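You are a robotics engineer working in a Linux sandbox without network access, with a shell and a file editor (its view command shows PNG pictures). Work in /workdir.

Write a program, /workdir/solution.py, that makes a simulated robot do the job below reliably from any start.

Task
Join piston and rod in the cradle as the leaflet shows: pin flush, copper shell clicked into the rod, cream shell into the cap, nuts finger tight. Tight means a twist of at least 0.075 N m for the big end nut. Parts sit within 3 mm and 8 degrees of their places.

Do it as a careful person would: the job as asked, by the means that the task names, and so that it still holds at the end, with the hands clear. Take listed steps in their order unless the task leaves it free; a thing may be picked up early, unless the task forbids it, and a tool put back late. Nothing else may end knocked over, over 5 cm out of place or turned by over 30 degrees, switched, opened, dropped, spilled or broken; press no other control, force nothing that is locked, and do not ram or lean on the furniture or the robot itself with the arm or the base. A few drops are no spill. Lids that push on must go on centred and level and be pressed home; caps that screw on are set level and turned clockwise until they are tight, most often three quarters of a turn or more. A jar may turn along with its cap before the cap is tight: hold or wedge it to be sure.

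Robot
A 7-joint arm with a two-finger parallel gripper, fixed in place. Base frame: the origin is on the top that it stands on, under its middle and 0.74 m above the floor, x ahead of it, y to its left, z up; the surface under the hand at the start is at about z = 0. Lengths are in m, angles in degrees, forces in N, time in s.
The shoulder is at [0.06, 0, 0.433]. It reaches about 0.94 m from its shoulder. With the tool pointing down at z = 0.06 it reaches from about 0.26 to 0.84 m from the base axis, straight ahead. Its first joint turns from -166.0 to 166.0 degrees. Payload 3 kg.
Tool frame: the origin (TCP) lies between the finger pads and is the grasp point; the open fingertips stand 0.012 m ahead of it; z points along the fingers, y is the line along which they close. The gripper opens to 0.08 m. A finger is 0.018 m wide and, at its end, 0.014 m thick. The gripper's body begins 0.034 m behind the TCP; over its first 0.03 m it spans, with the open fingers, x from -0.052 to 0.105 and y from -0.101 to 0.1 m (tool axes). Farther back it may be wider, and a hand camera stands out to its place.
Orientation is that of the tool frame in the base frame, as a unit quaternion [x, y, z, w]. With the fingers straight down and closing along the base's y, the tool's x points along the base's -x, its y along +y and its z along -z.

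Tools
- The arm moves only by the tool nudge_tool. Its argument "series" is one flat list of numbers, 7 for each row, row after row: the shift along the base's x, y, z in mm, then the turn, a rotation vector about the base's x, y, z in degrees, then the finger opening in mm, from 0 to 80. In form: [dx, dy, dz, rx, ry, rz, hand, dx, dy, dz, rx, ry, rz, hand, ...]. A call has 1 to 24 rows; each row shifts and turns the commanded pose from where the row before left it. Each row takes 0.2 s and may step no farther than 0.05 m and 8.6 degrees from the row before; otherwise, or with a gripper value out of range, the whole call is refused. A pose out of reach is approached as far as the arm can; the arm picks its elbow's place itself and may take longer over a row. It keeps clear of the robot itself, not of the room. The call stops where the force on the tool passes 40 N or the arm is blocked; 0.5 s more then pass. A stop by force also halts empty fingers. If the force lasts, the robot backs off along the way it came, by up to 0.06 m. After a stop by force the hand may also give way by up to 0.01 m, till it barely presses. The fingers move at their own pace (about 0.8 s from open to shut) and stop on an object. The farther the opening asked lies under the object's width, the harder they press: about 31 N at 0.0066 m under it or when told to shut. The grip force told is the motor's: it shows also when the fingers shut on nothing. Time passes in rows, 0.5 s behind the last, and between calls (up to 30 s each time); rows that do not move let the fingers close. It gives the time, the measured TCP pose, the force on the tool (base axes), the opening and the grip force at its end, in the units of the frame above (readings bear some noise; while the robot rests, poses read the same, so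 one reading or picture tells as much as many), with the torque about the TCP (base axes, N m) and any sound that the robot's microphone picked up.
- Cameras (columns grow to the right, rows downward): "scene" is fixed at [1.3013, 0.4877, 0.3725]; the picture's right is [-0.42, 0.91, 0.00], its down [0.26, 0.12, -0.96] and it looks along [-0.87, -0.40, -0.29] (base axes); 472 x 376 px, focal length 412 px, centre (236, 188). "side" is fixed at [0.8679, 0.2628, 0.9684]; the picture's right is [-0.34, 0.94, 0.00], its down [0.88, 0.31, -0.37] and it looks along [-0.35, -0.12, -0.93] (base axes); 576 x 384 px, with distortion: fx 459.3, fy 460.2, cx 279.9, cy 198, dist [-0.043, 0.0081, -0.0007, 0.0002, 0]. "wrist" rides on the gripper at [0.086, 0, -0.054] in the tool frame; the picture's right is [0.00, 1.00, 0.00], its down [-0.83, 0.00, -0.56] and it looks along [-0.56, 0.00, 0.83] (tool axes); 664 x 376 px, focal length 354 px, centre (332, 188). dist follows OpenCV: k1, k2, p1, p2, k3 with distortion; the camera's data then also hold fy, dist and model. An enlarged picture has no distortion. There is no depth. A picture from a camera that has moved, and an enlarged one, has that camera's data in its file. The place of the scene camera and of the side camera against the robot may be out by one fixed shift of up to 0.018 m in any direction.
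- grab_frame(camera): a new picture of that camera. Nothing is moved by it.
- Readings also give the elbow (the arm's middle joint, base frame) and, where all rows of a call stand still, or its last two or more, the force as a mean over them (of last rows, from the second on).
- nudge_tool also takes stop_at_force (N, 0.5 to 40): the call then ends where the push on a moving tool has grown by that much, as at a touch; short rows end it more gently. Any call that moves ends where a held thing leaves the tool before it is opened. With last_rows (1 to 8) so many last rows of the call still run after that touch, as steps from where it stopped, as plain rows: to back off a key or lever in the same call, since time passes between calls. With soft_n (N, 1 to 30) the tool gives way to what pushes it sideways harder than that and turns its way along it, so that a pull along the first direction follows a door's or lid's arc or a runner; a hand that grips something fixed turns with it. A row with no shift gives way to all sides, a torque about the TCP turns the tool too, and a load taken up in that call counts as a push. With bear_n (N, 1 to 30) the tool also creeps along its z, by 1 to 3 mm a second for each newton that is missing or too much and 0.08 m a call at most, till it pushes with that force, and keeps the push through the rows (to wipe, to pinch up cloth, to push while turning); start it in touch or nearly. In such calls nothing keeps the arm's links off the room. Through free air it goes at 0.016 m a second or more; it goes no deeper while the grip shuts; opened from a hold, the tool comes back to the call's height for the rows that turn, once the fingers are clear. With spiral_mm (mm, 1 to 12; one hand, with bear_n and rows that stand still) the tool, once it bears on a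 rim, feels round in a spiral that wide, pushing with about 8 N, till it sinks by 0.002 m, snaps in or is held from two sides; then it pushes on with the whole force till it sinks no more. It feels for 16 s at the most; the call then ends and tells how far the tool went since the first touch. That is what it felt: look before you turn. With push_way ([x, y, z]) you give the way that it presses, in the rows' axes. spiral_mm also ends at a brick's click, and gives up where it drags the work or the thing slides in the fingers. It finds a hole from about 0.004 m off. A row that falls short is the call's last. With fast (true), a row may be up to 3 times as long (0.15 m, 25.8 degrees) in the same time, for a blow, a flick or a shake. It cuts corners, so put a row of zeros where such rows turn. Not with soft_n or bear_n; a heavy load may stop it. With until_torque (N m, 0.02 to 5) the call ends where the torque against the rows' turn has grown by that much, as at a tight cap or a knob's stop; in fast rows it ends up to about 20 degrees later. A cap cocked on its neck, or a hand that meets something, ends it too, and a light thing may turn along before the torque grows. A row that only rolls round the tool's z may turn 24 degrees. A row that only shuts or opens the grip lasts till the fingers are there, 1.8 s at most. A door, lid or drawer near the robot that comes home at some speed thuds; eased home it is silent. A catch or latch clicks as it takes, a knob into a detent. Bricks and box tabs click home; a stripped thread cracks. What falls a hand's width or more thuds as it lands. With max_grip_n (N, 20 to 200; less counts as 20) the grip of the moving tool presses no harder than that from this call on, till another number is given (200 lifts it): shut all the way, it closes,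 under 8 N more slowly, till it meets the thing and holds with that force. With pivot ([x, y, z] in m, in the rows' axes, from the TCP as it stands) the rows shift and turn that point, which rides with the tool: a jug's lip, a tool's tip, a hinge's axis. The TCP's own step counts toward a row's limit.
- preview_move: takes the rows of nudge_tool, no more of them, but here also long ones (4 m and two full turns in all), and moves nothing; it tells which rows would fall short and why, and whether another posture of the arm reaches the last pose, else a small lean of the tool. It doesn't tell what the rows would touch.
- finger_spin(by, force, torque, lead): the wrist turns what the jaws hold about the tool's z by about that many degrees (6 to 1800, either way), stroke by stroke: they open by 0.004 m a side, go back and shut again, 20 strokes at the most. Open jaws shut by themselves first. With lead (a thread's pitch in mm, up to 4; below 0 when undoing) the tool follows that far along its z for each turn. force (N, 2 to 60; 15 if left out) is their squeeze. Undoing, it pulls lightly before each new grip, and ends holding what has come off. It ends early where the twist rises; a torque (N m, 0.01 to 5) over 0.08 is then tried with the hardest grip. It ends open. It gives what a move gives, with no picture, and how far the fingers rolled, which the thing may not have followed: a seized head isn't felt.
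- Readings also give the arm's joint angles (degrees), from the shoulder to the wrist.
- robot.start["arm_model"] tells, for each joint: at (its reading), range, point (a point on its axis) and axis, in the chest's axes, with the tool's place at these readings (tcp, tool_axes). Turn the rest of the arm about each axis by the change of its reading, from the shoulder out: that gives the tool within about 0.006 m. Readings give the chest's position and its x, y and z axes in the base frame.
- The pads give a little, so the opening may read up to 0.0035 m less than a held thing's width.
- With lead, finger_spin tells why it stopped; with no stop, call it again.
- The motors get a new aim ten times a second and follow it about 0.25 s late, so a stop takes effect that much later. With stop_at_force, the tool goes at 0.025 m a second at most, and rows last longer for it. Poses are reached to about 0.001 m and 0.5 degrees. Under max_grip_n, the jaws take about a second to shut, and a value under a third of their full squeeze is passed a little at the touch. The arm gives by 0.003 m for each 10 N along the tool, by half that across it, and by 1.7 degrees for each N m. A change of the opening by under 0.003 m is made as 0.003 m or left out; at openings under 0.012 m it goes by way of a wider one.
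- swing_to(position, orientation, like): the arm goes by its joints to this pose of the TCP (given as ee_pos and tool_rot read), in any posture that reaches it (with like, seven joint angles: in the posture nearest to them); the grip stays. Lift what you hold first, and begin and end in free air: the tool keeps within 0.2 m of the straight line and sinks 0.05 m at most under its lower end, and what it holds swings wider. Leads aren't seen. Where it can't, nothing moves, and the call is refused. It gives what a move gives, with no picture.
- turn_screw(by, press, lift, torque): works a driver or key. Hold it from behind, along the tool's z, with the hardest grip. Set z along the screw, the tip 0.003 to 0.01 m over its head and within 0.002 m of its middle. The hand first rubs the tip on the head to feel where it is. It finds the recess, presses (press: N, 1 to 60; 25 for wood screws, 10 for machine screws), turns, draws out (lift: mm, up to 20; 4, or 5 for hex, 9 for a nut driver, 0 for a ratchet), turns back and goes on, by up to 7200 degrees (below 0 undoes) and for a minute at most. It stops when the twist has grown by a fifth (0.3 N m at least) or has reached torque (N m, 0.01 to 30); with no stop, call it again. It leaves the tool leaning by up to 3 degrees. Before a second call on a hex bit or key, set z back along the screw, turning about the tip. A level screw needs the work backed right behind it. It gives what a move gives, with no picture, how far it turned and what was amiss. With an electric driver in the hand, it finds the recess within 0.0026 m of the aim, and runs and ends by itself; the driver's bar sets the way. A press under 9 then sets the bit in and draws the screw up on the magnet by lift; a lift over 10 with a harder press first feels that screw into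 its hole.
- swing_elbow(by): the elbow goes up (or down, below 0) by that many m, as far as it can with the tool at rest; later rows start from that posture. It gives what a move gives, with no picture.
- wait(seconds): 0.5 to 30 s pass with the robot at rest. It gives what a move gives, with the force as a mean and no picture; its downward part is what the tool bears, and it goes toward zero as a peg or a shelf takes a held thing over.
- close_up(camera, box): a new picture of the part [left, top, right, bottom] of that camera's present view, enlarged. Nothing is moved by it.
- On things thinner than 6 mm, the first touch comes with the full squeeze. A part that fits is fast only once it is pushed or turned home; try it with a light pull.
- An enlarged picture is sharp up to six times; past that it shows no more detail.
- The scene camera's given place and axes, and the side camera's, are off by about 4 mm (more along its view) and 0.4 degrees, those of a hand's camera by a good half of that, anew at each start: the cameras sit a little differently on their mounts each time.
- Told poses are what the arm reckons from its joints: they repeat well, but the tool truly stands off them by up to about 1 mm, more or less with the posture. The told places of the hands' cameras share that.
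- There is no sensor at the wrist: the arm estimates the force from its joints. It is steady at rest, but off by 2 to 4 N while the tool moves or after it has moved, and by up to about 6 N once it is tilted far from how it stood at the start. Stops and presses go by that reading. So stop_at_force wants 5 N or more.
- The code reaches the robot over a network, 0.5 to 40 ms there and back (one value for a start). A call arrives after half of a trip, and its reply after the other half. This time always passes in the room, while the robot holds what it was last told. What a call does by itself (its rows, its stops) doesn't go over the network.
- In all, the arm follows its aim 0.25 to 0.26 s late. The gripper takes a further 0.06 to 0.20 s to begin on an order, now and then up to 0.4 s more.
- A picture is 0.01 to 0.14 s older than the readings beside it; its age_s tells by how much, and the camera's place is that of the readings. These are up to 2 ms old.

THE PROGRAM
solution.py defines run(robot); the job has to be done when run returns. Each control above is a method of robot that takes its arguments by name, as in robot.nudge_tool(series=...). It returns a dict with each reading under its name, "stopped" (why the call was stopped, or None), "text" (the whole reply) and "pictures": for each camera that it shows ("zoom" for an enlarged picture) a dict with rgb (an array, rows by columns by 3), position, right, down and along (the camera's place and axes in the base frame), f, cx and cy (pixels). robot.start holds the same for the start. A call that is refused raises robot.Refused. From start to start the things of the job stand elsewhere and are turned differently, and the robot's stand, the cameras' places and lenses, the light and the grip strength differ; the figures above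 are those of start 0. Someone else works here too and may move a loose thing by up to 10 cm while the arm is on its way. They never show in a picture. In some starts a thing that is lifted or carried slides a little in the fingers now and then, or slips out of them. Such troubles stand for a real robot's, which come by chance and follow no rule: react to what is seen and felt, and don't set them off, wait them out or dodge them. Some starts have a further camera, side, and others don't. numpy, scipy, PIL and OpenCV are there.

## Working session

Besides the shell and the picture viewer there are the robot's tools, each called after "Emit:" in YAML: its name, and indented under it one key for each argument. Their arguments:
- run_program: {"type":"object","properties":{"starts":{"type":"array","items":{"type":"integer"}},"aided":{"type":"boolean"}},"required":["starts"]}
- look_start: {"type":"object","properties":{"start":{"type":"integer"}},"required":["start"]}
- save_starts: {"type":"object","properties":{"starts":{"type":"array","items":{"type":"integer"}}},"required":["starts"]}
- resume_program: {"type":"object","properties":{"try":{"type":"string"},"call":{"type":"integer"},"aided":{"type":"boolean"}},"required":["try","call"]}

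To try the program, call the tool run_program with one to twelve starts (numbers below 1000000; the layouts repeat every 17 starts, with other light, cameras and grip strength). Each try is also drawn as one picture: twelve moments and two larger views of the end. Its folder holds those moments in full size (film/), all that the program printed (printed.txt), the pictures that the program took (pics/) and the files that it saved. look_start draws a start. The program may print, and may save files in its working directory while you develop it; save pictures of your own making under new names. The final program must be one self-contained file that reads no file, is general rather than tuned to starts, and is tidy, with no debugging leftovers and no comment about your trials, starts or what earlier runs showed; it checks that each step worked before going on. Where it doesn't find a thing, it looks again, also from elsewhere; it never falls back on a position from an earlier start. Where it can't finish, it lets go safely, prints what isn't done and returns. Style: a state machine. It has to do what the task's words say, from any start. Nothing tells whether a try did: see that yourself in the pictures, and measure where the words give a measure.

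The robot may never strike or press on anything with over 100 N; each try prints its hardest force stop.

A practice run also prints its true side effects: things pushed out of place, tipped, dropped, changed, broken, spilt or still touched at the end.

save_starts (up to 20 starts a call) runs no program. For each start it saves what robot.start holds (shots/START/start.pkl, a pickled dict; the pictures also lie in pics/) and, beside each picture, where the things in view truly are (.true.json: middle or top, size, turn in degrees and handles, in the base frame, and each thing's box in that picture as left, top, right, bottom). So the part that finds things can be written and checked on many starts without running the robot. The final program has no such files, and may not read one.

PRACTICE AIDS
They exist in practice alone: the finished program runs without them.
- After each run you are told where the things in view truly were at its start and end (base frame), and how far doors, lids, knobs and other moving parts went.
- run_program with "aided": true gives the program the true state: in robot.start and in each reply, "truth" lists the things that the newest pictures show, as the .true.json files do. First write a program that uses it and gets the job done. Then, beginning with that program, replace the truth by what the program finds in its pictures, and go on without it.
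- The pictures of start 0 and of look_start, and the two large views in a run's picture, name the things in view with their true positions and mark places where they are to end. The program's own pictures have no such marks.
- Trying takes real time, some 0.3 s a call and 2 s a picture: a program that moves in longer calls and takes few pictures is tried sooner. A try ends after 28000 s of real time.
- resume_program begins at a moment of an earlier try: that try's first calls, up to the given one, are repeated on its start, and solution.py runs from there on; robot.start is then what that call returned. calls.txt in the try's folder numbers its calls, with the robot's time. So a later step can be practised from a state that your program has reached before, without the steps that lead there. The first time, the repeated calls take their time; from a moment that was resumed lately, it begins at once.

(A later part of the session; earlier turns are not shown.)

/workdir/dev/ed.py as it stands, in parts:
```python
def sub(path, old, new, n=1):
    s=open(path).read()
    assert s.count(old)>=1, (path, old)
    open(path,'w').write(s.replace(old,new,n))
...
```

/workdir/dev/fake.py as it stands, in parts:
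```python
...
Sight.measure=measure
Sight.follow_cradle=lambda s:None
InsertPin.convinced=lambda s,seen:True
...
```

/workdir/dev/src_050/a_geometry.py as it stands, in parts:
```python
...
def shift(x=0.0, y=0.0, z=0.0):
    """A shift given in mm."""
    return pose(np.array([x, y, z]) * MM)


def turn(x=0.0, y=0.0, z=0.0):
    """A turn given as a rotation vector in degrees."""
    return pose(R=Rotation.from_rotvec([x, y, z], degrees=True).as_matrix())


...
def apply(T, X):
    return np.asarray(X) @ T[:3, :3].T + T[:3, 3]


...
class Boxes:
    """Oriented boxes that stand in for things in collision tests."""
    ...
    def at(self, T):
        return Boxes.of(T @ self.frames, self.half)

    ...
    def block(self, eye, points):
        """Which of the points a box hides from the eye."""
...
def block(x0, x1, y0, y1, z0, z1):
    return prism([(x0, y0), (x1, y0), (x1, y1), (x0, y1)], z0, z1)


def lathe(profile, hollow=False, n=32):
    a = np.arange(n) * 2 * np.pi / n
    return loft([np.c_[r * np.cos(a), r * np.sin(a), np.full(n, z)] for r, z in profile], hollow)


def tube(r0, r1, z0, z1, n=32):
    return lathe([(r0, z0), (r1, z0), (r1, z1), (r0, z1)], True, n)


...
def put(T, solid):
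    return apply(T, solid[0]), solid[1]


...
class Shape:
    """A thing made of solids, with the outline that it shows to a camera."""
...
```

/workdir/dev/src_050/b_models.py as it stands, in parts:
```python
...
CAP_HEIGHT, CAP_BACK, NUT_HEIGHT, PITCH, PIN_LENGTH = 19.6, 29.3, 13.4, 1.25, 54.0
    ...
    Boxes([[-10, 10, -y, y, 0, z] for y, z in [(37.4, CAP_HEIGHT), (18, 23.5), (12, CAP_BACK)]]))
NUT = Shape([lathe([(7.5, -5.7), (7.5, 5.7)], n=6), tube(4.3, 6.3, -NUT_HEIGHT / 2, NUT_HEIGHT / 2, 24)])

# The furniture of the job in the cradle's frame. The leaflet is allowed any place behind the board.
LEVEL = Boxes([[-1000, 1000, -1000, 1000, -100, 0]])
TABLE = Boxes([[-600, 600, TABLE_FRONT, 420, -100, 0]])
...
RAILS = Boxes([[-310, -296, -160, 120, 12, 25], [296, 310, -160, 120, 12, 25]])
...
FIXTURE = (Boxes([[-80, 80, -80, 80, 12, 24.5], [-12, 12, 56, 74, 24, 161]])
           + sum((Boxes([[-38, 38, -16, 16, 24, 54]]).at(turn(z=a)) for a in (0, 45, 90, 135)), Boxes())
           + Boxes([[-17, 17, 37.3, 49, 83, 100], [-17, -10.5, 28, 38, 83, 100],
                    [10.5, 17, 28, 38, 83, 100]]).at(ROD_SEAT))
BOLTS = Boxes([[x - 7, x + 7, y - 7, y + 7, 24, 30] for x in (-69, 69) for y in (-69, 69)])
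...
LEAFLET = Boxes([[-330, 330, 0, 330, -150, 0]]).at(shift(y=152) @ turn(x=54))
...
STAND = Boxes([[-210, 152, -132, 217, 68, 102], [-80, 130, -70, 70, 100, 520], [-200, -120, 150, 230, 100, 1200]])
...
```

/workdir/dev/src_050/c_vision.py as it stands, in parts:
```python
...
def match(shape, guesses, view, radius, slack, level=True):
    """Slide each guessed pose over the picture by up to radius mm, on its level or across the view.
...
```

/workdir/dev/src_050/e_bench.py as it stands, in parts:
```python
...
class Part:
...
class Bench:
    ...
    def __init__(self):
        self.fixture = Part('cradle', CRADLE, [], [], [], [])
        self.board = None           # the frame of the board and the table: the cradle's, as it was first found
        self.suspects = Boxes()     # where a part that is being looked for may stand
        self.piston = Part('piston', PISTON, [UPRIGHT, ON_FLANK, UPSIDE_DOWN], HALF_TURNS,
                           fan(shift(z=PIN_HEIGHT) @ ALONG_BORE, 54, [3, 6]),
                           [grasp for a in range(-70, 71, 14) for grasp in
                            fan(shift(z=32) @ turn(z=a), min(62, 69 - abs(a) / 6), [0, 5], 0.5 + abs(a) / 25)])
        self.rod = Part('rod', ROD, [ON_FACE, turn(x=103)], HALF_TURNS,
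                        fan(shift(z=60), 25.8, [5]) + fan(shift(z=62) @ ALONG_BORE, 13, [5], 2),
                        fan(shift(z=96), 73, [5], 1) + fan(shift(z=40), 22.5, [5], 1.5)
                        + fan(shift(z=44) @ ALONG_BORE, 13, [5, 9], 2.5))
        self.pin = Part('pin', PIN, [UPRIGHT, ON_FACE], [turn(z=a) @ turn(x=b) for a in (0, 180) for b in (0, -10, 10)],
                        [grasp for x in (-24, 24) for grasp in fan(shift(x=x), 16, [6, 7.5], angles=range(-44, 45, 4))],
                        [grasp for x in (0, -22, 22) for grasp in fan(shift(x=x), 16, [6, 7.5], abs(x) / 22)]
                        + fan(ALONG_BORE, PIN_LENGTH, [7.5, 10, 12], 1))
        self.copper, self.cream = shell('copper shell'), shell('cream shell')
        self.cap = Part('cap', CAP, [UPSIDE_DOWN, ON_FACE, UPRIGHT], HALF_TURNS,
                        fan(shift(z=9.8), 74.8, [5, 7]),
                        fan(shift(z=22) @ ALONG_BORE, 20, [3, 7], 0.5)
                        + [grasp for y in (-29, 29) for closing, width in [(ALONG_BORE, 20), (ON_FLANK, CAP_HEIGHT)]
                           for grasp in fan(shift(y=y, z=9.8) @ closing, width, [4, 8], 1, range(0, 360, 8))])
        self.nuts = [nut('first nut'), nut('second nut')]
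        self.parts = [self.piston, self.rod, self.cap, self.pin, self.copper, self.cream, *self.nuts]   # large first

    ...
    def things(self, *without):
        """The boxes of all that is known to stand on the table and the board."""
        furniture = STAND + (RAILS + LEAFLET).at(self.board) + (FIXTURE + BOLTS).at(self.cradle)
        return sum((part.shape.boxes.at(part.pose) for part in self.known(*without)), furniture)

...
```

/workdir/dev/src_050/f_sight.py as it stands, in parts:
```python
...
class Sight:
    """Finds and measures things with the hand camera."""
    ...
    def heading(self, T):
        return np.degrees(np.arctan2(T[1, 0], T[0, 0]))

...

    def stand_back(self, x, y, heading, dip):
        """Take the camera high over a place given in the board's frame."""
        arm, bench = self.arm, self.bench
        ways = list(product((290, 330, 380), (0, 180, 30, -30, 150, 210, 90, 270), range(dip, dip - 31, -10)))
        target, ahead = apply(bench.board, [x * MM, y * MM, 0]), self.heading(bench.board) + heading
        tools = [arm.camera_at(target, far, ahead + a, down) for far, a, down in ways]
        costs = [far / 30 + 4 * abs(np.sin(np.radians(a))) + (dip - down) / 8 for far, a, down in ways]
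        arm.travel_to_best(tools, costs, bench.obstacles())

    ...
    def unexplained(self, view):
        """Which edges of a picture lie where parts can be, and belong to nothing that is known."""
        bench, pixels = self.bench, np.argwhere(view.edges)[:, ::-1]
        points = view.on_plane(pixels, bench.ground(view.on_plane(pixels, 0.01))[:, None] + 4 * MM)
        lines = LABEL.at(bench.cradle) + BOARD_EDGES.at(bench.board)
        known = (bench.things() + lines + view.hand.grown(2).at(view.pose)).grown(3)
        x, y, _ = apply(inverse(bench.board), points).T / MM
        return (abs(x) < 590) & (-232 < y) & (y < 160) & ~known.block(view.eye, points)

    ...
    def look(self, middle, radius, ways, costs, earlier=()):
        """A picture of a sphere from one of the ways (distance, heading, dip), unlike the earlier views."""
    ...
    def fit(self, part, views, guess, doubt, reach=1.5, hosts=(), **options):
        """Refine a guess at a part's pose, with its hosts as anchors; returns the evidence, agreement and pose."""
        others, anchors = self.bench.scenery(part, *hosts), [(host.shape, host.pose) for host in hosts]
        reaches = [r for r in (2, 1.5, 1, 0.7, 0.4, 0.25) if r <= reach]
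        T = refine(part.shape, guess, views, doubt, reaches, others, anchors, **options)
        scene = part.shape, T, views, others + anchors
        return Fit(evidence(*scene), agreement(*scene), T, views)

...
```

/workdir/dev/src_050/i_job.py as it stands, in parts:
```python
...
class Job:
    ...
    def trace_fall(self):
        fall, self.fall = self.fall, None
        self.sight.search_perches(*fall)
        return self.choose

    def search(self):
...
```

```bash
cd /workdir && cat src/h_steps.py
```

```text
# ------------------------------------------------------------------------------------- steps

def tilt_of(tool):
    """How far the fingers lean from straight down; below zero where the camera is then under the hand."""
    return np.copysign(angle(tool[:3, 2], -EZ), tool[2, 0])


class Step:
    """One step of the leaflet: where a part belongs, how it gets there and how that is checked."""
    approach = ()               # the part's poses on its way in, relative to its seat
    retries = [(x * mm, y * mm) for mm in (0.8, 1.6) for x, y in [(1, 0), (-1, 0), (0, 1), (0, -1)]]    # mm aside
    removable = True            # whether a part that sits badly is taken out and fitted anew
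    rests = None                # the part's rests, if this step wants another one than its first

    def __init__(self, job, part, hosts=()):
        self.arm, self.bench, self.sight, self.hand = job.arm, job.bench, job.sight, job.hand
        self.part, self.hosts = part, hosts

    def seats(self):
        """The poses in which the part is fitted."""
        raise NotImplementedError

    def suits(self, tool):
        """What it costs to hold the part with this pose of the tool in the seat's frame; None if it won't do."""
        return 0

    def choices(self):
        """The seats that the part may be brought to."""
        return self.seats()

    def plan(self):
        options = [(grasp, [seat @ stage @ twin for stage in self.approach], cost)
                   for twin, grasp in product(self.part.twins, self.part.grasps)
                   if (cost := self.suits(twin @ grasp.tool)) is not None for seat in self.choices()]
        picks = self.hand.picks(self.part, list(dict.fromkeys(grasp for grasp, _, _ in options)))
        return next(self.hand.plans(self.part, picks, options, self.hosts), None)

    def measure_hosts(self):
        """Measure anew what the part goes onto: the cap lies loose, and the rod has play in its fork."""
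        bench = self.bench
        if bench.cap in self.hosts:
            self.sight.measure(bench.cap)
        if bench.rod in self.hosts:
            seen = self.sight.examine(bench.rod, *StandRod.SIGHTING, [bench.fixture])
            if seen.agreement < 0.48:
                raise Setback('the rod is not where it was left')
            bench.rod.pose = seen.pose

    def prepare(self):
        """Measure what this step needs; returns the step that can be done now, with its plan."""
        self.measure_hosts()
        self.sight.measure(self.part)
        plan = self.plan()
        return (self, plan) if plan else LayDown(self, self.part, self.rests).prepare()

    def enter(self, hover, goal, slack, ahead=0.012):
        """Take the held part from where it hovers into a fit, aiming anew until it goes in; returns the mm left."""
        hand, way = self.hand, unit((goal - hover)[:3, 3])
        across = np.delete(goal[:3, :3], np.abs(way @ goal[:3, :3]).argmax(), 1)
        for aside in [(0, 0), (0, 0), *self.retries]:
            hand.move(hover)
            hand.aim(self.hosts, ahead)
            if hand.cramped(goal, self.hosts) or apart(inverse(hand.hold), hand.plan.grasp.tool)[1] > 12:
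                raise Setback(f'the {self.part.name} sits too crooked in the fingers')
            offset = across @ aside * MM
            hand.move(moved(hover, offset + way * 1.5 * MM))
            left = hand.push(moved(goal, offset))
            if left < slack:
                return left
        hand.move(hover)
        raise Setback(f'the {self.part.name} does not go in')

    def let_go(self, gap=8):
        self.hand.release(gap)
        self.part.engaged = True

    def convinced(self, seen):
        return seen.agreement > 0.45

    def inspect(self, *how):
        """Measure the part in its seat; returns its shift (mm) and turn (degrees) from there."""
        part = self.part
        part.pose = seat = self.seats()[0]
        seen = self.sight.examine(part, *how, self.hosts)
        if not self.convinced(seen):
            raise Lost(part, 'is not in its place')
        part.pose = seen.pose
        error = inverse(seat) @ part.pose
        return error[:3, 3] / MM, Rotation.from_matrix(error[:3, :3]).as_rotvec(degrees=True)

    def require(self, condition, fault):
        if not condition:
            self.part.engaged &= not self.removable
            raise Setback(f'the {self.part.name} {fault}')

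    def finish(self):
        self.part.fitted = True

    def join(self, host):
        """Count the part as a piece of its host from now on."""
        host.shape = host.shape.joined(self.part.shape, inverse(host.pose) @ self.seats()[0])
        self.part.pose, self.part.fitted = None, True


class SeatPiston(Step):
    approach = shift(y=-35, z=30), shift(z=13), shift()

    def seats(self):
        return [self.bench.cradle @ PISTON_SEAT]

    def suits(self, tool):
        return abs(tilt_of(tool) + 24) / 20 if tool[1, 2] > 0.1 and tilt_of(tool) > -50 else None

    def fit(self, plan):
        _, hover, seat = plan.path
        floor = seat @ shift(z=-0.7)
        if self.enter(hover, floor, 7) > 2.5:
            self.hand.push(floor, force=9)
        self.let_go()
        self.hand.withdraw()

    def check(self):
        off, turned = self.inspect([(160, 210), range(-20, 201, 20), (45, 60)], spread(1.5, [2, 2, 4]),
                                   [shift(z=z) @ T for z in (0, 4) for T in wobbles(PISTON)])
        self.require(np.linalg.norm(off) < 2.2 and np.linalg.norm(turned) < 4, 'does not sit squarely in the cup')


class StandRod(Step):
    approach = (turn(x=ROD_LEAN) @ shift(y=-12, z=50) @ turn(x=3), turn(x=ROD_LEAN) @ shift(z=29) @ turn(x=3),
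                turn(x=ROD_LEAN + 3), shift())
    retries = [(side * mm, 0) for mm in (0.6, 1.2, 1.8, *np.arange(0.3, 2.2, 0.15), 2.5, 3) for side in (1, -1)]
    SIGHTING = ([(210, 260), [*range(-40, 61, 20), *range(120, 221, 20)], (20, 35)], spread(1.5, 2),
                [turn(x, y, z) for x, y, z in product(range(-6, 7, 2), repeat=3)])

    def seats(self):
        return [pose(apply(self.bench.piston.pose, EZ * PIN_HEIGHT * MM), (self.bench.cradle @ ROD_SEAT)[:3, :3])]

    def suits(self, tool):
        return abs(abs(tilt_of(tool)) - 72) / 15 + 2 * (tilt_of(tool) < 0) if 55 < abs(tilt_of(tool)) < 95 else None

    def prepare(self):
        """Lay the rod aside if it has fallen against the piston, and see that the piston has not been turned."""
        rod, piston, aside = self.part, self.bench.piston, LayDown(self, self.part)
        if rod.shape.boxes.gap(rod.pose, piston.shape.boxes.at(piston.pose))[0] < 10 and (plan := aside.plan()):
            return aside, plan
        piston.fitted = False
        SeatPiston(self, piston, [self.bench.fixture]).check()
        piston.fitted = True
        return super().prepare()

    def fit(self, plan):
        _, hover, upright, seat = plan.path
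        self.enter(hover, upright, 2.5)
        axis = self.seats()[0][:3, 0]
        leaning = [pose(seat[:3, 3]) @ turn(*axis * a) @ pose(R=seat[:3, :3]) for a in (8, 6, 4, 2, 0.7)]
        self.hand.push(*leaning, force=8)
        if apart(self.part.pose, seat)[1] > 4:
            self.hand.move(upright, hover)
            raise Setback('the rod does not go into the fork')
        self.let_go()
        self.hand.withdraw()

    def check(self):
        off, turned = self.inspect(*self.SIGHTING)
        self.require(np.linalg.norm(off) < 2.8 and np.linalg.norm(turned) < 6, 'does not stand as it should')


class InsertPin(Step):
    approach = shift(x=-75, z=15), shift(x=-58), shift(x=-27)
    removable = False
    ends = ()                   # the seats along whose x the fingertips have room to push

    def seats(self):
        return [self.bench.piston.pose @ shift(z=PIN_HEIGHT) @ twin for twin in HALF_TURNS]

    def choices(self):
        return self.ends

    def suits(self, tool):
        if tool[0, 3] < 0 < tool[0, 2] and -34 < tilt_of(tool) < -14:
            return abs(tilt_of(tool) + 20) / 10 + 4 * abs(tool[2, 1])

    def pushes(self, seat):
        """The paths on which the shut fingertips can push the pin along a seat's x, and their costs."""
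        paths, costs = [], []
        for aside, tilt, roll in product((0, 20, -20, 40, -40), range(28, 81, 4), (0, 180)):
            tool = turn(y=180 - tilt) @ turn(z=roll)
            tips = apply(tool, fingertips(0).corners)
            nose = tips[tips[:, 0].argmax()] * [1, 0, 1]
            paths.append([seat @ turn(x=aside) @ shift(x=-PIN_LENGTH / 2 - back) @ pose(-nose) @ tool
                          for back in (50, 0)])
            costs.append((abs(tilt - 64) + abs(aside)) / 20)
        return paths, costs

    def prepare(self):
        efforts = [min(self.hand.costs(paths, [0] * len(paths), self.hosts, [self.part])[0] + costs)
                   for paths, costs in map(self.pushes, self.seats())]
        self.ends = [seat for seat, effort in zip(self.seats(), efforts) if effort <= min(efforts) + 1.5]
        return super().prepare()

    def fit(self, plan):
        _, hover, inside = plan.path
        self.enter(hover, inside, 3, 0)
        self.let_go()
        self.hand.withdraw()
        self.push_home(6)

    def push_home(self, force):
        """Push with shut fingertips until they meet the piston's boss, which leaves the pin flush with it."""
        arm = self.arm
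        seat = max(self.seats(), key=lambda seat: seat[:3, 0] @ (seat - self.part.pose)[:3, 3])
        along, proud = seat[:3, 0], apart(seat, self.part.pose)[0]
        start, home = self.hand.reach(*self.pushes(seat), 0, [self.part, *self.hosts])
        arm.glide(moved(home, -along * (proud + 5) * MM))
        arm.go(moved(home, along * 1 * MM), step=2.5, stop_at_force=force)
        arm.glide(start)
        arm.set_grip(60)

    def convinced(self, seen):
        return super().convinced(seen) and any(shows(view, PIN_HOLE, seen.pose @ end)
                                               for view, end in product(seen.views, HALF_TURNS))

    def check(self):
        for pushes_left in (2, 1, 0):
            off, _ = self.inspect([(140, 190), (30, 45, 135, 150), (20, 35)], spread([3, 0.1, 0.1], 0.1),
                                  [shift(x=x) for x in range(-36, 37)])
            if abs(off[0]) < 1.8:
                return
            self.require(pushes_left, 'is not flush')
            self.push_home(11 - 2 * pushes_left)


class ClickShell(Step):
    approach = shift(z=45), shift(z=26), shift(z=2.5)
    SIGHTING = ([(140, 190), range(0, 360, 20), (40, 55)], spread(1.5, [5, 1, 1]),
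                [shift(z=z) @ turn(x=a) for z in range(5) for a in range(-60, 61, 3)])
    SHALLOW = [grasp for a in range(-60, 61, 10) for grasp in      # the fingertips stay clear of the bowl
               fan(turn(x=a) @ shift(z=-21.5) @ ALONG_BORE, 19.6, [13.6], angles=[0])]

    def __init__(self, job, part, host, seat):
        super().__init__(job, part, [host])
        self.host, self.seat = host, seat

    def seats(self):
        seat = self.host.pose @ self.seat
        return [seat] if self.host.fitted or angle(seat[:3, 2], EZ) < 3 else []

    def prepare(self):
        self.arm.heard.clear()
        self.measure_hosts()
        if any(np.linalg.norm(apply(seat, SHELL.middle) - self.part.middle) < 14 * MM for seat in self.seats()):
            self.inspect(*self.SIGHTING)
            return LayDown(self, self.part, grasps=self.SHALLOW).prepare()
        if self.seats():
            self.sight.measure(self.part)
            if plan := self.plan():
                return self, plan
        host_to_blame = not self.host.fitted and (not self.seats() or self.hand.picks(self.part, self.part.grasps))
        return LayDown(self, self.host if host_to_blame else self.part).prepare()

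    def fit(self, plan):
        _, hover, above = plan.path
        self.enter(hover, above, 2.5)
        self.let_go(4)
        self.press(above @ shift(z=-2.5) @ plan.grasp.tool)

    def press(self, tool):
        """Press the shell home with the shut fingertips."""
        arm = self.arm
        arm.glide(tool @ shift(z=-14))
        arm.set_grip(0)
        if 'snap' not in arm.heard:
            arm.press(tool @ shift(z=4), 36)
        arm.glide(tool @ shift(z=-45))
        arm.set_grip(60)

    def check(self):
        for presses_left in (2, 1, 0):
            self.measure_hosts()
            if not self.seats():
                raise Lost(self.part, f'is no longer in the {self.host.name}')
            off, turned = self.inspect(*self.SIGHTING)
            self.require(abs(off[0]) < 2.5 and np.abs(turned).max() < 7, 'lies askew')
            if ('snap' in self.arm.heard and abs(off[2]) < 2) or (not presses_left and abs(off[2]) < 0.5):
                return
            self.require(presses_left, 'does not click in')
            tools = [self.seats()[0] @ grasp.tool for grasp in self.part.grasps]
            self.press(self.hand.reach([[T @ shift(z=-45), T] for T in tools], 0, 0, [self.part, self.host])[-1])

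    def finish(self):
        self.arm.heard.clear()
        self.join(self.host)


class FitCap(Step):
    approach = shift(z=62), shift(z=STUD_TOP - ROD_LENGTH + 4), shift()
    rests = [ON_FACE, UPRIGHT, UPSIDE_DOWN]

    def seats(self):
        return [self.bench.rod.pose @ shift(z=ROD_LENGTH)]

    def suits(self, tool):
        tilt = tilt_of(tool)
        return abs(tilt - 64) / 15 + 3 * (tilt < 0) if 0 < tilt < 85 or -50 < tilt < -30 else None

    def prepare(self):
        if 'pop' in self.arm.heard:
            self.part.shape, self.bench.cream.fitted = CAP, False
            raise Lost(self.bench.cream, 'has been knocked out of the cap')
        return super().prepare()

    def fit(self, plan):
        _, hover, seat = plan.path
        self.enter(hover, seat @ shift(z=-0.5), 4)
        self.let_go()
        self.hand.withdraw()

    def check(self):
        off, turned = self.inspect([(150, 200), [*range(-40, 41, 20), *range(140, 221, 20)], (20, 35)], spread(1.5, 2),
                                   [shift(z=z) @ turn(x=a) for z in range(0, 25, 2) for a in range(-9, 10, 3)])
        self.require(np.linalg.norm(off) < 2 and np.linalg.norm(turned) < 4, 'does not sit down on the rod')

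    def finish(self):
        self.join(self.bench.rod)


class RunNut(Step):
    approach = shift(z=35), shift(z=14), shift()
    removable = False
    START = 8.0                 # mm over its seat at which the nut meets the stud
    HIGH = 16.0                 # mm over the seat at which the tool can turn all round above the cap's back
    LOW = 14.0                  # mm over the seat at which it can turn by 30 degrees to either side of the bore
    TIGHT = 0.15                # N m

    def __init__(self, job, part, side):
        super().__init__(job, part, [job.bench.rod])
        self.side = side

    def seats(self):
        return [self.bench.rod.pose @ shift(y=self.side * STUD_Y, z=ROD_LENGTH + CAP_HEIGHT + NUT_HEIGHT / 2)]

    def suits(self, tool):
        return 3 * abs(tool[1, 1]) if tool[2, 2] < -0.99 else None

    def fit(self, plan):
        self.enter(plan.path[1], moved(plan.path[2], self.seats()[0][:3, 2] * (self.START - 2) * MM), 2.9, 0.015)
        self.hand.part, self.part.engaged = None, True
        self.spin(1080)
        self.hand.withdraw(20)

    def spin(self, by):
        """Turn the nut by so many degrees; returns whether it came tight."""
        reply = self.arm.call('finger_spin', by=float(by), force=20, lead=PITCH, torque=self.TIGHT)
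        self.arm.aim, self.arm.grip = self.arm.pose, self.arm.opening
        return 'torque' in (reply['stopped'] or '')

    def roll(self, T):
        """The angle, about the stud, from the rod's bore to the y of a frame."""
        x, y = (inverse(self.seats()[0]) @ T)[:2, 1]
        return np.degrees(np.arctan2(y, x))

    def tool(self, level, roll):
        return self.seats()[0] @ shift(z=level) @ turn(z=roll - 90) @ turn(y=180)

    def locate(self):
        """Measure the nut from where the hand is; returns its height and how far aside the tool has to aim."""
        part, seat = self.part, self.seats()[0]
        view = self.arm.picture(seat[:3, 3], 0.025)
        strays = [seat @ shift(z=z) @ turn(z=a) for z in range(10) for a in range(0, 60, 10)]
        seen = self.sight.track(part, [view], strays, 2, spread([0.5, 0.5, 2], [2, 2, 10]), hosts=self.hosts)
        if seen.agreement < 0.45:
            raise Lost(part, 'is not on its stud')
        part.pose = seen.pose
        off = (inverse(seat) @ part.pose)[:3, 3]
        return off[2] / MM, self.arm.drift(view) + seat[:3, :2] @ off[:2]

    def straddle(self, level, aside):
        """Put the open fingers beside the flats that lie most nearly across the bore; returns their roll."""
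        arm, flats = self.arm, (self.roll(self.part.pose) + 22) % 60 - 22
        now, least = self.roll(arm.pose), np.degrees(arm.q[6]) - 30         # leaves the wrist room for a stroke
        rolls = np.linspace(now, now + least + (flats - now - least) % 180, 4)
        path = [self.tool(max(level, self.HIGH) + 2, roll) for roll in rolls] + [self.tool(level, rolls[-1])]
        arm.glide(*[moved(T, aside) for T in path])
        return flats

    def run_down(self):
        """Turn the nut nearly down to its seat, with wide strokes above the cap's back."""
        for _ in range(5):
            height, aside = self.locate()
            if height < 0.9:
                return
            drop = min(height - 0.4, 3 * PITCH)
            self.straddle(max(self.HIGH + drop, self.LOW + height), aside)
            self.spin(360 * drop / PITCH)

    def tighten(self):
        """Turn the nut with short strokes beside the cap's back, until it refuses to go on time after time."""
        refusals = 0
        height, aside = self.locate()
        for _ in range(26):
            self.require(height < 1.5, 'does not run down its stud')
            flats = self.straddle(self.LOW + max(height, 0), aside)
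            stroke = min(flats + 30, 40)
            tight = self.spin(stroke)
            height, aside = self.locate()
            followed = (flats - self.roll(self.part.pose) + 10) % 60 - 10
            refusals = refusals + 1 if tight or followed < 0.4 * stroke else 0
            if refusals >= (2 if tight else 3) and height < 0.9:
                return
        raise Setback(f'the {self.part.name} does not come tight')

    def check(self):
        paths = [[self.tool(level, roll) for level in (45, 25)] for roll in (0, 180)]
        self.hand.reach(paths, 0, 21, [self.part, *self.hosts])
        self.run_down()
        self.tighten()
        self.hand.withdraw()

    def finish(self):
        self.join(self.bench.rod)


class LayDown(Step):
    """Lays a part down in another place or attitude, from which a step can be done."""

    def __init__(self, step, part, rests=None, grasps=None):
        super().__init__(step, part)
        self.step, self.rests, self.grasps = step, rests or part.rests, grasps

    def prepare(self):
        plan = self.plan()
        self.require(plan, 'cannot be got at')
        return self, plan

    def holds(self, picks, rest):
        """The best ways (cost, grasp, attitude, rest) to hold the part over level ground in or near a rest."""
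        part, ways = self.part, []
        about = pose(part.shape.middle)
        for up in np.unique(np.round([(rest @ twin)[2, :3] for twin in part.twins], 4) + 0, axis=0):
            lying = aligning(up, EZ)
            for grasp, lean in product(picks, (0, 5, -5, 10, -10, 15, -15, 20, -20)):
                attitude = lying @ about @ turn(*grasp.tool[:3, 1] * lean) @ inverse(about)
                tool = moved(attitude, -EZ * apply(attitude, part.shape.corners)[:, 2].min()) @ grasp.tool
                if tool[2, 2] < -0.4:
                    room = (HAND + WRIST).gap(tool, LEVEL)[0] - 2
                    if room > 1 and fingers(grasp.opening).gap(tool, LEVEL)[0] > -1:
                        cost = picks[grasp][0] + abs(lean) / 5 + 3 * np.exp(-room / 4)
                        ways.append((cost, grasp, attitude, lying, lean))
        return sorted(ways, key=lambda way: way[0])[:6]

    def ways(self, picks, rest):
        """Plans that lay the part in a rest, the cheap ones first and each with another outcome."""
        part, bench, options, places, outcomes = self.part, self.bench, [], {}, set()
        choices = product(self.holds(picks, rest), bench.free_spots(part), range(0, 360, 30))
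        for (_, grasp, attitude, lying, lean), (cost, spot), yaw in choices:
            frame = pose(spot) @ turn(z=yaw) @ pose(-apply(lying, part.shape.middle))
            low = bench.rested(part.shape, frame @ attitude)
            path = [moved(low, EZ * 0.04), low]
            places[id(path)] = bench.rested(part.shape, frame @ lying)
            options.append((grasp, path, cost + abs(lean) / 5))
        for plan in self.hand.plans(part, picks, options):
            plan.outcome = places[id(plan.path)]
            if (outcome := plan.outcome.round(3).tobytes()) not in outcomes:
                outcomes.add(outcome)
                yield plan

    def prospect(self, place):
        """What the step would cost with the part in some place."""
        with self.bench.supposing({self.part: place}):
            plan = self.step.plan()
        return plan.cost if plan else np.inf

    def far_prospect(self, place):
        """What it would cost to take the part from some place and lay it in the rest that the step wants."""
        part = self.part
        with self.bench.supposing({part: place}):
            holds = self.holds(self.hand.picks(part, part.grasps + part.other_grasps), self.rests[0])
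        return holds[0][0] if holds else np.inf

    def plan(self):
        """A way to where the step can be done; else to where it can after one more; else any way."""
        picks = self.hand.picks(self.part, self.grasps) if self.grasps else self.hand.any_picks(self.part)
        for prospect, rest in product([self.prospect, self.far_prospect, lambda place: 0], self.rests):
            rated = ((plan.cost + prospect(plan.outcome), plan) for plan in islice(self.ways(picks, rest), 40))
            if hopeful := list(islice(((cost, plan) for cost, plan in rated if np.isfinite(cost)), 5)):
                return min(hopeful, key=lambda pair: pair[0])[1]

    def fit(self, plan):
        low = self.hand.landing(plan.path[-1], plan.tools[-1])
        self.hand.move(moved(low, EZ * 8 * MM))
        self.hand.set_down(low)
        self.part.pose = plan.outcome

    def check(self):
        self.sight.measure(self.part)

    def finish(self):
        """Laying a part down completes no step."""


class Clear(LayDown):
    """Moves a part in good time from a place where the standing rod would shut it off."""

    def assembly(self):
        bench, rod = self.bench, self.bench.cradle @ ROD_SEAT
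        return {bench.piston: bench.cradle @ PISTON_SEAT, bench.rod: rod, bench.cap: rod @ shift(z=ROD_LENGTH)}

    def needed(self):
        with self.bench.supposing({**self.assembly(), self.part: moved(self.part.pose, -0.7 * MM * EZ)}):
            later = cheapest(self.hand.any_picks(self.part))
        return later > 3 and later > cheapest(self.hand.any_picks(self.part)) + 1

    def prepare(self):
        self.sight.measure(self.part)
        return super().prepare()

    def prospect(self, place):
        with self.bench.supposing({**self.assembly(), self.part: place}):
            return cheapest(self.hand.picks(self.part, self.part.grasps))
```

```bash
cd /workdir/dev && python - <<'EOF'
from ed import *
sub('../src/b_models.py','''NUT = Shape([lathe([(7.5, -5.7), (7.5, 5.7)], n=6), tube(4.3, 6.3, -NUT_HEIGHT / 2, NUT_HEIGHT / 2, 24)])
''','''NUT = Shape([lathe([(7.5, -5.7), (7.5, 5.7)], n=6), tube(4.3, 6.3, -NUT_HEIGHT / 2, NUT_HEIGHT / 2, 24)])
SHEET = Shape([put(turn(x=54), block(-210, 210, 0, 327, -1, 0))],       # the leaflet, from the middle of its foot
              Boxes([[-230, 230, 0, 335, -150, 0]]).at(shift(y=-7) @ turn(x=54)))
''')
sub('../src/b_models.py','''# The furniture of the job in the cradle's frame. The leaflet is allowed any place behind the board.''',
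'''# The furniture of the job in the cradle's frame. Until it is measured, the leaflet may stand anywhere behind the board.''')
sub('../src/e_bench.py','''        self.board = None           # the frame''','''        self.leaflet = Part('leaflet', SHEET, [], [], [], [])
        self.board = None           # the frame''')
sub('../src/e_bench.py','''        furniture = STAND + (RAILS + LEAFLET).at(self.board) + (FIXTURE + BOLTS).at(self.cradle)
''','''        leaflet = LEAFLET.at(self.board) if self.leaflet.pose is None else SHEET.boxes.at(self.leaflet.pose)
        furniture = STAND + RAILS.at(self.board) + leaflet + (FIXTURE + BOLTS).at(self.cradle)
''')
sub('../src/f_sight.py','''    def stand_back(self''','''    def find_leaflet(self):
        """Measure where the leaflet stands, which opens up the strip of table in front of it."""
        bench = self.bench
        ways = np.array(list(product((500, 420), range(0, 360, 30), (60, 75))))
        costs = 2 * np.abs(np.sin(np.radians(ways[:, 1] - 90) / 2)) - ways[:, 0] / 80
        view = self.look(apply(bench.board, [0, 0.2, 0]), 0.3, ways + [0, self.heading(bench.board), 0], costs)
        places = product(range(-120, 121, 20), range(160, 251, 15), range(-15, 16, 2))
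        guesses = match(SHEET, [bench.board @ shift(x, y) @ turn(z=a) for x, y, a in places], view, 12, 2)
        fits = [self.fit(bench.leaflet, [view], T, self.SLIDING, 2, sway=0) for T in guesses[:6]]
        seen = max(fits, key=lambda fit: fit.evidence)
        bench.leaflet.pose = seen.pose if seen.agreement > 0.6 and seen.evidence > 70 else None

    def stand_back(self''')
sub('../src/f_sight.py','(-232 < y) & (y < 160)','(-232 < y) & (y < 260)')
sub('../src/i_job.py','''        fall, self.fall = self.fall, None
''','''        fall, self.fall = self.fall, None
        with suppress(Unreachable):
            self.sight.find_leaflet()
''')
sub('fake.py','Sight.follow_cradle=lambda s:None','Sight.follow_cradle=Sight.find_leaflet=lambda s:None')
EOF
sed -n 1,252p ../src/a_geometry.py | sed -n 95,252p; cat harness.py
```

```text
        return Boxes.of(self.frames, self.half + by * MM)

    def __add__(self, other):
        return Boxes.of(np.concatenate([self.frames, other.frames]), np.concatenate([self.half, other.half]))

    def gap(self, poses, other):
        """For each pose of these boxes, how far (mm, at least) they stay from all the other boxes."""
        return self.gaps(poses, other).min(1, initial=1000)

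    def gaps(self, poses, other):
        """For each pose of these boxes, how far they stay from each of the other boxes."""
        poses = np.reshape(poses, (-1, 1, 4, 4))
        if len(poses) > 200:
            return np.vstack([self.gaps(half, other) for half in np.array_split(poses, 2)])
        frames = poses @ self.frames
        back = other.frames[:, :3, :3].transpose(0, 2, 1)
        R = back @ frames[:, :, None, :3, :3]
        t = (back @ (frames[:, :, None, :3, 3] - other.frames[:, :3, 3])[..., None])[..., 0]
        a, b = np.broadcast_to(self.half[:, None], t.shape), np.broadcast_to(other.half, t.shape)
        gaps = (np.abs(t) - b - (np.abs(R) @ a[..., None])[..., 0]).max(-1)
        near = gaps < 0.04
        R, t, a, b = R[near], t[near], a[near], b[near]
        own = R.transpose(0, 2, 1)
        axes = np.concatenate([own] + [np.cross(own, e) for e in np.eye(3)], 1)
        length = np.linalg.norm(axes, axis=2)
        reach = np.abs(axes @ R) @ a[..., None] + np.abs(axes) @ b[..., None]
        along = (np.abs(axes @ t[..., None]) - reach)[..., 0] / np.maximum(length, 1e-3)
        gaps[near] = np.maximum(gaps[near], np.where(length > 1e-3, along, -1).max(1))
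        return gaps.min(1, initial=1.0) / MM

    def block(self, eye, points):
        """Which of the points a box hides from the eye."""
        if len(points) > 4000:
            return np.concatenate([self.block(eye, half) for half in np.array_split(points, 2)])
        axes = self.frames[:, :3, :3]
        origin = ((eye - self.frames[:, None, :3, 3]) @ axes)
        way = (points - eye) @ axes + 1e-12
        low, high = (-self.half[:, None] - origin) / way, (self.half[:, None] - origin) / way
        enter, leave = np.minimum(low, high).max(2), np.maximum(low, high).min(2)
        return ((enter < leave) & (enter < 1) & (leave > 0)).any(0)


def loft(rings, hollow=False):
    """A solid through rings of points; a hollow one leads from the last ring back to the first."""
    rings = np.asarray(rings, float)
    k, n = rings.shape[:2]
    faces = [[i * n + j, i * n + (j + 1) % n, (i + 1) % k * n + (j + 1) % n, (i + 1) % k * n + j]
             for i in range(k if hollow else k - 1) for j in range(n)]
    if not hollow:
        faces += [list(range(n))[::-1], list(range((k - 1) * n, k * n))]
    return rings.reshape(-1, 3) * MM, faces


def prism(outline, z0, z1):
    return loft([[(x, y, z) for x, y in outline] for z in (z0, z1)])


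def block(x0, x1, y0, y1, z0, z1):
    return prism([(x0, y0), (x1, y0), (x1, y1), (x0, y1)], z0, z1)


def lathe(profile, hollow=False, n=32):
    a = np.arange(n) * 2 * np.pi / n
    return loft([np.c_[r * np.cos(a), r * np.sin(a), np.full(n, z)] for r, z in profile], hollow)


def tube(r0, r1, z0, z1, n=32):
    return lathe([(r0, z0), (r1, z0), (r1, z1), (r0, z1)], True, n)


def arc(r0, r1, z0, z1, start, end, n=17):
    section = [(r0, z0), (r1, z0), (r1, z1), (r0, z1)]
    return loft([[(r * np.cos(a), r * np.sin(a), z) for r, z in section]
                 for a in np.radians(np.linspace(start, end, n))])


def rounded_square(half, radius):
    corners = enumerate([(1, 1), (-1, 1), (-1, -1), (1, -1)])
    return [(sx * (half - radius) + radius * np.cos(a), sy * (half - radius) + radius * np.sin(a))
            for q, (sx, sy) in corners for a in np.linspace(q, q + 1, 4) * np.pi / 2]


def put(T, solid):
    return apply(T, solid[0]), solid[1]


def twice(*solids):
    """The solids and their copies, turned half round about z."""
    return [put(turn(z=a), solid) for solid in solids for a in (0, 180)]


class Shape:
    """A thing made of solids, with the outline that it shows to a camera."""

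    def __init__(self, solids, boxes=None):
        self.solids = solids
        triangles, edges, normals, first = [], [], [], 0
        for corners, faces in solids:
            areas = np.array([np.cross(corners[f], corners[np.roll(f, -1)]).sum(0) for f in faces])
            outward = int(np.sign(sum(n @ corners[f[0]] for n, f in zip(areas, faces))))
            sides = {}
            for normal, face in zip(outward * unit(areas), faces):
                face = [first + i for i in face]
                triangles += [[face[0], *face[i:i + 2]][::outward] for i in range(1, len(face) - 1)]
                for ends in zip(face, face[1:] + face[:1]):
                    sides.setdefault(tuple(sorted(ends)), []).append(normal)
            edges += sides
            normals += sides.values()
            first += len(corners)
        self.corners = np.vstack([corners for corners, _ in solids])
        self.triangles, self.edges = self.corners[np.array(triangles)], self.corners[np.array(edges)]
        self.normals = np.array(normals)
        self.sharp = (self.normals[:, 0] * self.normals[:, 1]).sum(1) < 0.8
        self.boxes = boxes or Boxes([np.c_[corners.min(0), corners.max(0)] / MM for corners, _ in solids])
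        self.hull = self.corners[ConvexHull(self.corners).vertices]
        self.middle = (self.corners.min(0) + self.corners.max(0)) / 2
        self.radius = np.linalg.norm(self.corners - self.middle, axis=1).max()
        self.girth = self.lines(self.middle + 0.2)[2].sum()
        self.sketches = {}

    def joined(self, other, T):
        return Shape(self.solids + [put(T, solid) for solid in other.solids], self.boxes + other.boxes.at(T))

    def hides(self, eye, points):
        """Which of the points lie behind or inside this shape, seen from the eye."""
        a, b, c = (self.triangles - eye).transpose(1, 0, 2)
        normal = np.cross(b - a, c - a)
        height = (normal * a).sum(1)
        a, b, c, normal, height = (v[height < 0].astype(np.float32) for v in (a, b, c, normal, height))
        rays = (points - eye - 0.3 * MM * unit(points - eye)).astype(np.float32)
        hit = rays @ normal.T < height
        for p, q in ((a, b), (b, c), (c, a)):
            hit &= rays @ np.cross(p, q).T <= 0
        return hit.any(1)

    def lines(self, eye, creases=True):
        """The ends of the rims and creases that face the eye, and their lengths as it sees them."""
        front = np.einsum('eij,ej->ei', self.normals, eye - self.edges[:, 0]) > 0
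        shown = (front[:, 0] != front[:, 1]) | (creases & self.sharp & front.any(1))
        start, end = self.edges[shown].transpose(1, 0, 2)
        return start, end, np.linalg.norm(np.cross(end - start, unit(start - eye)), axis=1) + 1e-9

    def outline(self, eye, count, creases=True):
        """Evenly spaced points, about count in all, on the lines that the eye sees, and the lines' directions there."""
        start, end, lengths = self.lines(eye, creases)
        total = np.cumsum(lengths)
        marks = np.arange(0, total[-1], (self.girth if creases else total[-1]) / count)
        k = np.searchsorted(total, marks).clip(0, len(total) - 1)
        points = end[k] + ((total[k] - marks) / lengths[k])[:, None] * (start[k] - end[k])
        seen = ~self.hides(eye, points)
        return points[seen], unit(end - start)[k[seen]]

    def sketch(self, eye):
        """A coarse outline, shared by nearby places of the eye."""
        key = tuple(np.round(unit(eye - self.middle) * 7))
        if key not in self.sketches:
            self.sketches[key] = self.outline(self.middle + unit(np.array(key)) * 0.25, 200)
        return self.sketches[key]


# ======================= dev harness
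import pickle, time, os, sys, traceback
from PIL import Image
np.set_printoptions(precision=2, suppress=True, linewidth=200)
BASE_CALLS = 0
class Proxy:
    def __init__(self, robot, n):
        self._r, self.n, self.start, self.Refused = robot, n, robot.start, robot.Refused
        self.truth = {}
    def __getattr__(self, name):
        def f(**a):
            self.n += 1
            t = time.time()
            r = getattr(self._r, name)(**a)
            if name not in ('close_up', 'grab_frame'):
                ser = np.reshape(a['series'], (-1, 7)) if 'series' in a else None
                opts = {k: v for k, v in a.items() if k not in ('series', 'position', 'orientation', 'like')}
                std = ('clock', 'ee_pos', 'tool_rot', 'force', 'wrist_torque', 'opening', 'grasp_force', 'joint', 'elbow', 'chest', 'truth', 'mean force', 'stops so far')
                extra = [l for l in r['text'].splitlines() if not l.startswith(std) and l != r['stopped']]
                if VERBOSE and name != 'swing_to' or extra or r['stopped']:
                    print(f' #{self.n} {name}', '' if ser is None else f'{ser[:, :6].sum(0)} g{ser[-1, 6]:.0f}', opts or '',
                      np.array(r['ee_pos']) * 1000, 'F', r['force'], 'T', r['wrist_torque'], f"o{r['opening']*1000:.1f}/{r['grasp_force']}",
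                      np.round(r['joint angles']).astype(int).tolist() if name == 'swing_to' else '', (r['stopped'] or '').replace('the force on the tool changed by as much as was asked; the commanded pose now lies on the row', 'FORCE')[:200], extra or '')
            return r
        return f
VERBOSE = False
def draw(view, things):
    im = np.uint8(np.clip(np.exp(view.tone) - 20, 0, 255))
    for k, (shape, T) in enumerate(things):
        pts, _ = view.visible(shape, T, things[:k] + things[k + 1:], count=500)
        for x, y in view.project(apply(T, pts)):
            im[int(round(y)), int(round(x))] = (255, 0, 255) if k else (0, 255, 0)
    return im
_picture = Arm.picture
def picture(self, *a, **k):
    v = _picture(self, *a, **k); v.n = self.robot.n; return v
Arm.picture = picture
def overlay(self, part, views, T):
    for v in views:
        Image.fromarray(draw(v, [(part.shape, T)] + self.bench.scenery(part))).save(f'ov_{v.n:04d}.jpg', quality=90)
_track = Sight.track
def track(self, part, views, *a, **k):
    f = _track(self, part, views, *a, **k)
    d = inverse(part.pose) @ f.pose
    print(f'  track {part.name} {[v.n for v in views]} {f.agreement:.2f}/{f.evidence:.0f} moved', (apply(d, part.shape.middle) - part.shape.middle) / MM, Rotation.from_matrix(d[:3, :3]).as_rotvec(degrees=True), 'sway', (views[-1].pose - views[-1].nominal)[:3, 3] / MM)
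    overlay(self, part, views, f.pose)
    return f
Sight.track = track
_measure = Sight.measure
def measure(self, part):
    before = part.middle
    try: views = _measure(self, part)
    except Setback as e:
        print('  measure failed', e, self.arm.robot.n, apply(inverse(self.bench.cradle), before) / MM); raise
    o = self.bench.scenery(part)
    print(f'  measure {part.name} {[v.n for v in views]} {agreement(part.shape, part.pose, views, o):.2f}/{evidence(part.shape, part.pose, views, o):.0f}', apply(inverse(self.bench.cradle), part.middle) / MM, 'up', part.pose[2, :3], 'moved', (part.middle - before) / MM)
    overlay(self, part, views, part.pose)
    return views
Sight.measure = measure
_fit_cradle = Sight.fit_cradle
def fit_cradle(self, T):
    f = _fit_cradle(self, T); print('  cradle', self.arm.robot.n, round(f.agreement, 2), f.pose[:3, 3] / MM, round(self.heading(f.pose), 1)); return f
Sight.fit_cradle = fit_cradle
def save(job):
    a = job.arm
    pickle.dump(dict(start={k: v for k, v in a.robot.start.items() if k != 'truth'}, corr=a.correction, aim=a.aim, grip=a.grip, cradle=job.bench.cradle, board=job.bench.board,
        parts=[(p.pose, p.fitted) for p in job.bench.parts], solids=[p.shape.solids if len(p.shape.solids) != len(q.shape.solids) else None for p, q in zip(job.bench.parts, Bench().parts)]), open(f'state_{a.robot.n}.pkl', 'wb'))
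    print('== saved', a.robot.n, 't', a.reply['clock'], 'real', round(time.time() - T0), 'cpu', round(time.process_time()))
T0 = time.time()
def begin(robot, cls, path=None):
    if not path:
        return cls(Proxy(robot, 0))
    st = pickle.load(open('/workdir/runs/' + path, 'rb'))
    p = Proxy(robot, int(path.split('_')[-1][:-4])); now = p.start; p.start = st['start']
    job = cls(p); job.arm.read(now); job.arm.correction, job.arm.aim, job.arm.grip, job.bench.fixture.pose = st['corr'], st['aim'], st['grip'], st['cradle']
    for part, (T, f) in zip(job.bench.parts, st['parts']): part.pose, part.fitted = T, f
    for part, s in zip(job.bench.parts, st['solids']):
        if s: part.shape = Shape(s)
    job.oriented = True; job.bench.board = st.get('board', st['cradle'])
    for part in job.bench.parts: part.engaged = part.fitted
    return job
def from_truth(job, things):
    b = job.bench; nuts = list(b.nuts)
    names = {'slipper piston': b.piston, 'forged rod': b.rod, 'big end cap': b.cap, 'copper rod shell': b.copper, 'cream cap shell': b.cream, 'bright piston pin': b.pin}
    h = job.sight.heading(b.cradle)
    for t in things:
        p = nuts.pop() if t['name'] == 'big end nut' else names.get(t['name'])
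        if not p: continue
        R = turn(z=t['yaw']) @ p.rests[0]
        if p is b.rod: R = turn(z=h + (t['yaw'] - h - 83 + 90) % 180 - 90) @ ON_FACE
        if p is b.pin: R = turn(z=h)
        p.pose = pose(t['centre']) @ R @ pose(-p.shape.middle)
class Dev(Job):
    def choose(self):
        if getattr(self, 'saved', None) != self.arm.robot.n: save(self)
        self.saved = self.arm.robot.n
        return super().choose()
    def fetch(self):
        p = self.plan
        print('plan', type(self.task).__name__, self.task.part.name, f'cost {p.cost:.1f} w{p.grasp.width} skew {p.grasp.skew} tilt {tilt_of(p.tools[0]):.0f} > {tilt_of(p.tools[1]):.0f}', np.degrees(p.pick_posture).round(), np.degrees(p.place_posture).round())
        return super().fetch()
    def recover(self):
        if self.rounds['setbacks'] >= MAX_SETBACKS: return self.leave
        return super().recover()
MAX_SETBACKS = 16
def run(robot):
    try: begin(robot, Dev).run()
    except Exception: print(traceback.format_exc(), show=True)
def why(job, tools, opening, touched, without=()):
    b = job.bench
    obs = dict(table=TABLE.at(b.cradle), board=BOARD.at(b.cradle), stand=STAND, **{n: B.at(b.cradle) for n, B in dict(rails=RAILS, chocks=CHOCKS, fixture=FIXTURE, bolts=BOLTS, leaflet=LEAFLET).items()}, **{p.name: p.shape.boxes.at(p.pose) for p in b.known(*without)})
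    for T in tools:
        out = [(bn, n, round(float(g), 1)) for bn, body in dict(hand=HAND, wrist=WRIST, fingers=fingers(opening)).items() for n, B in obs.items()
               if (g := body.gap(T, B)[0]) < 2.5 and not (bn == 'fingers' and (n in [p.name for p in touched] or n in ('table', 'board') and g > -1.5))]
        print('   ', out, job.arm.kinematics.postures(T, b.obstacles(*without))[1])
import builtins
_log = []
def print(*a, show=False):
    open('log.txt', 'a').write(' '.join(map(str, a)) + '\n')
    if show or str(a[0]).startswith(('Setback', 'Not fitted', 'Piston and', 'In doubt')): builtins.print(*a)
_redness = redness
def redness(v, T):
    r = _redness(v, T); print('  redness', round(float(r), 2)); return r

def wrap(cls, name, after):
    old = getattr(cls, name)
    def new(self, *a, **k):
        r = old(self, *a, **k); after(self, r, *a, **k); return r
    setattr(cls, name, new)
wrap(Arm, 'press', lambda s, r, target, force: print('press', (s.pose - target)[:3, 3] / MM, s.force, s.heard))
wrap(Hand, 'push', lambda s, r, *p, **k: print('push', s.part.name, round(r, 2), round(apart(s.part.pose, p[-1])[1], 1)))
wrap(Step, 'inspect', lambda s, r, *a: print('inspect', s.part.name, *r))
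wrap(RunNut, 'spin', lambda s, r, by: print('spin', round(by), (inverse(s.seats()[0]) @ s.arm.pose)[:3, 3] / MM, round(s.roll(s.arm.pose)), round(np.degrees(s.arm.q[6]))))
wrap(RunNut, 'locate', lambda s, r: print('nut at', (inverse(s.seats()[0]) @ s.part.pose)[:3, 3] / MM, round(s.roll(s.part.pose), 1)))
_fit = Sight.fit
def fit(self, part, views, *a, **k):
    f = _fit(self, part, views, *a, **k)
    if part is self.bench.fixture and self.bench.board is not None and len(views) == 1:
        print('  cradle fit', views[0].n, f'{f.agreement:.2f}/{f.evidence:.0f}', np.array(apart(self.bench.cradle, f.pose))); overlay(self, part, views, f.pose)
    return f
Sight.fit = fit
wrap(Bench, 'move_cradle', lambda s, r, T: print('cradle moved to', T[:3, 3] / MM, round(np.degrees(np.arctan2(T[1, 0], T[0, 0])), 2)))
```

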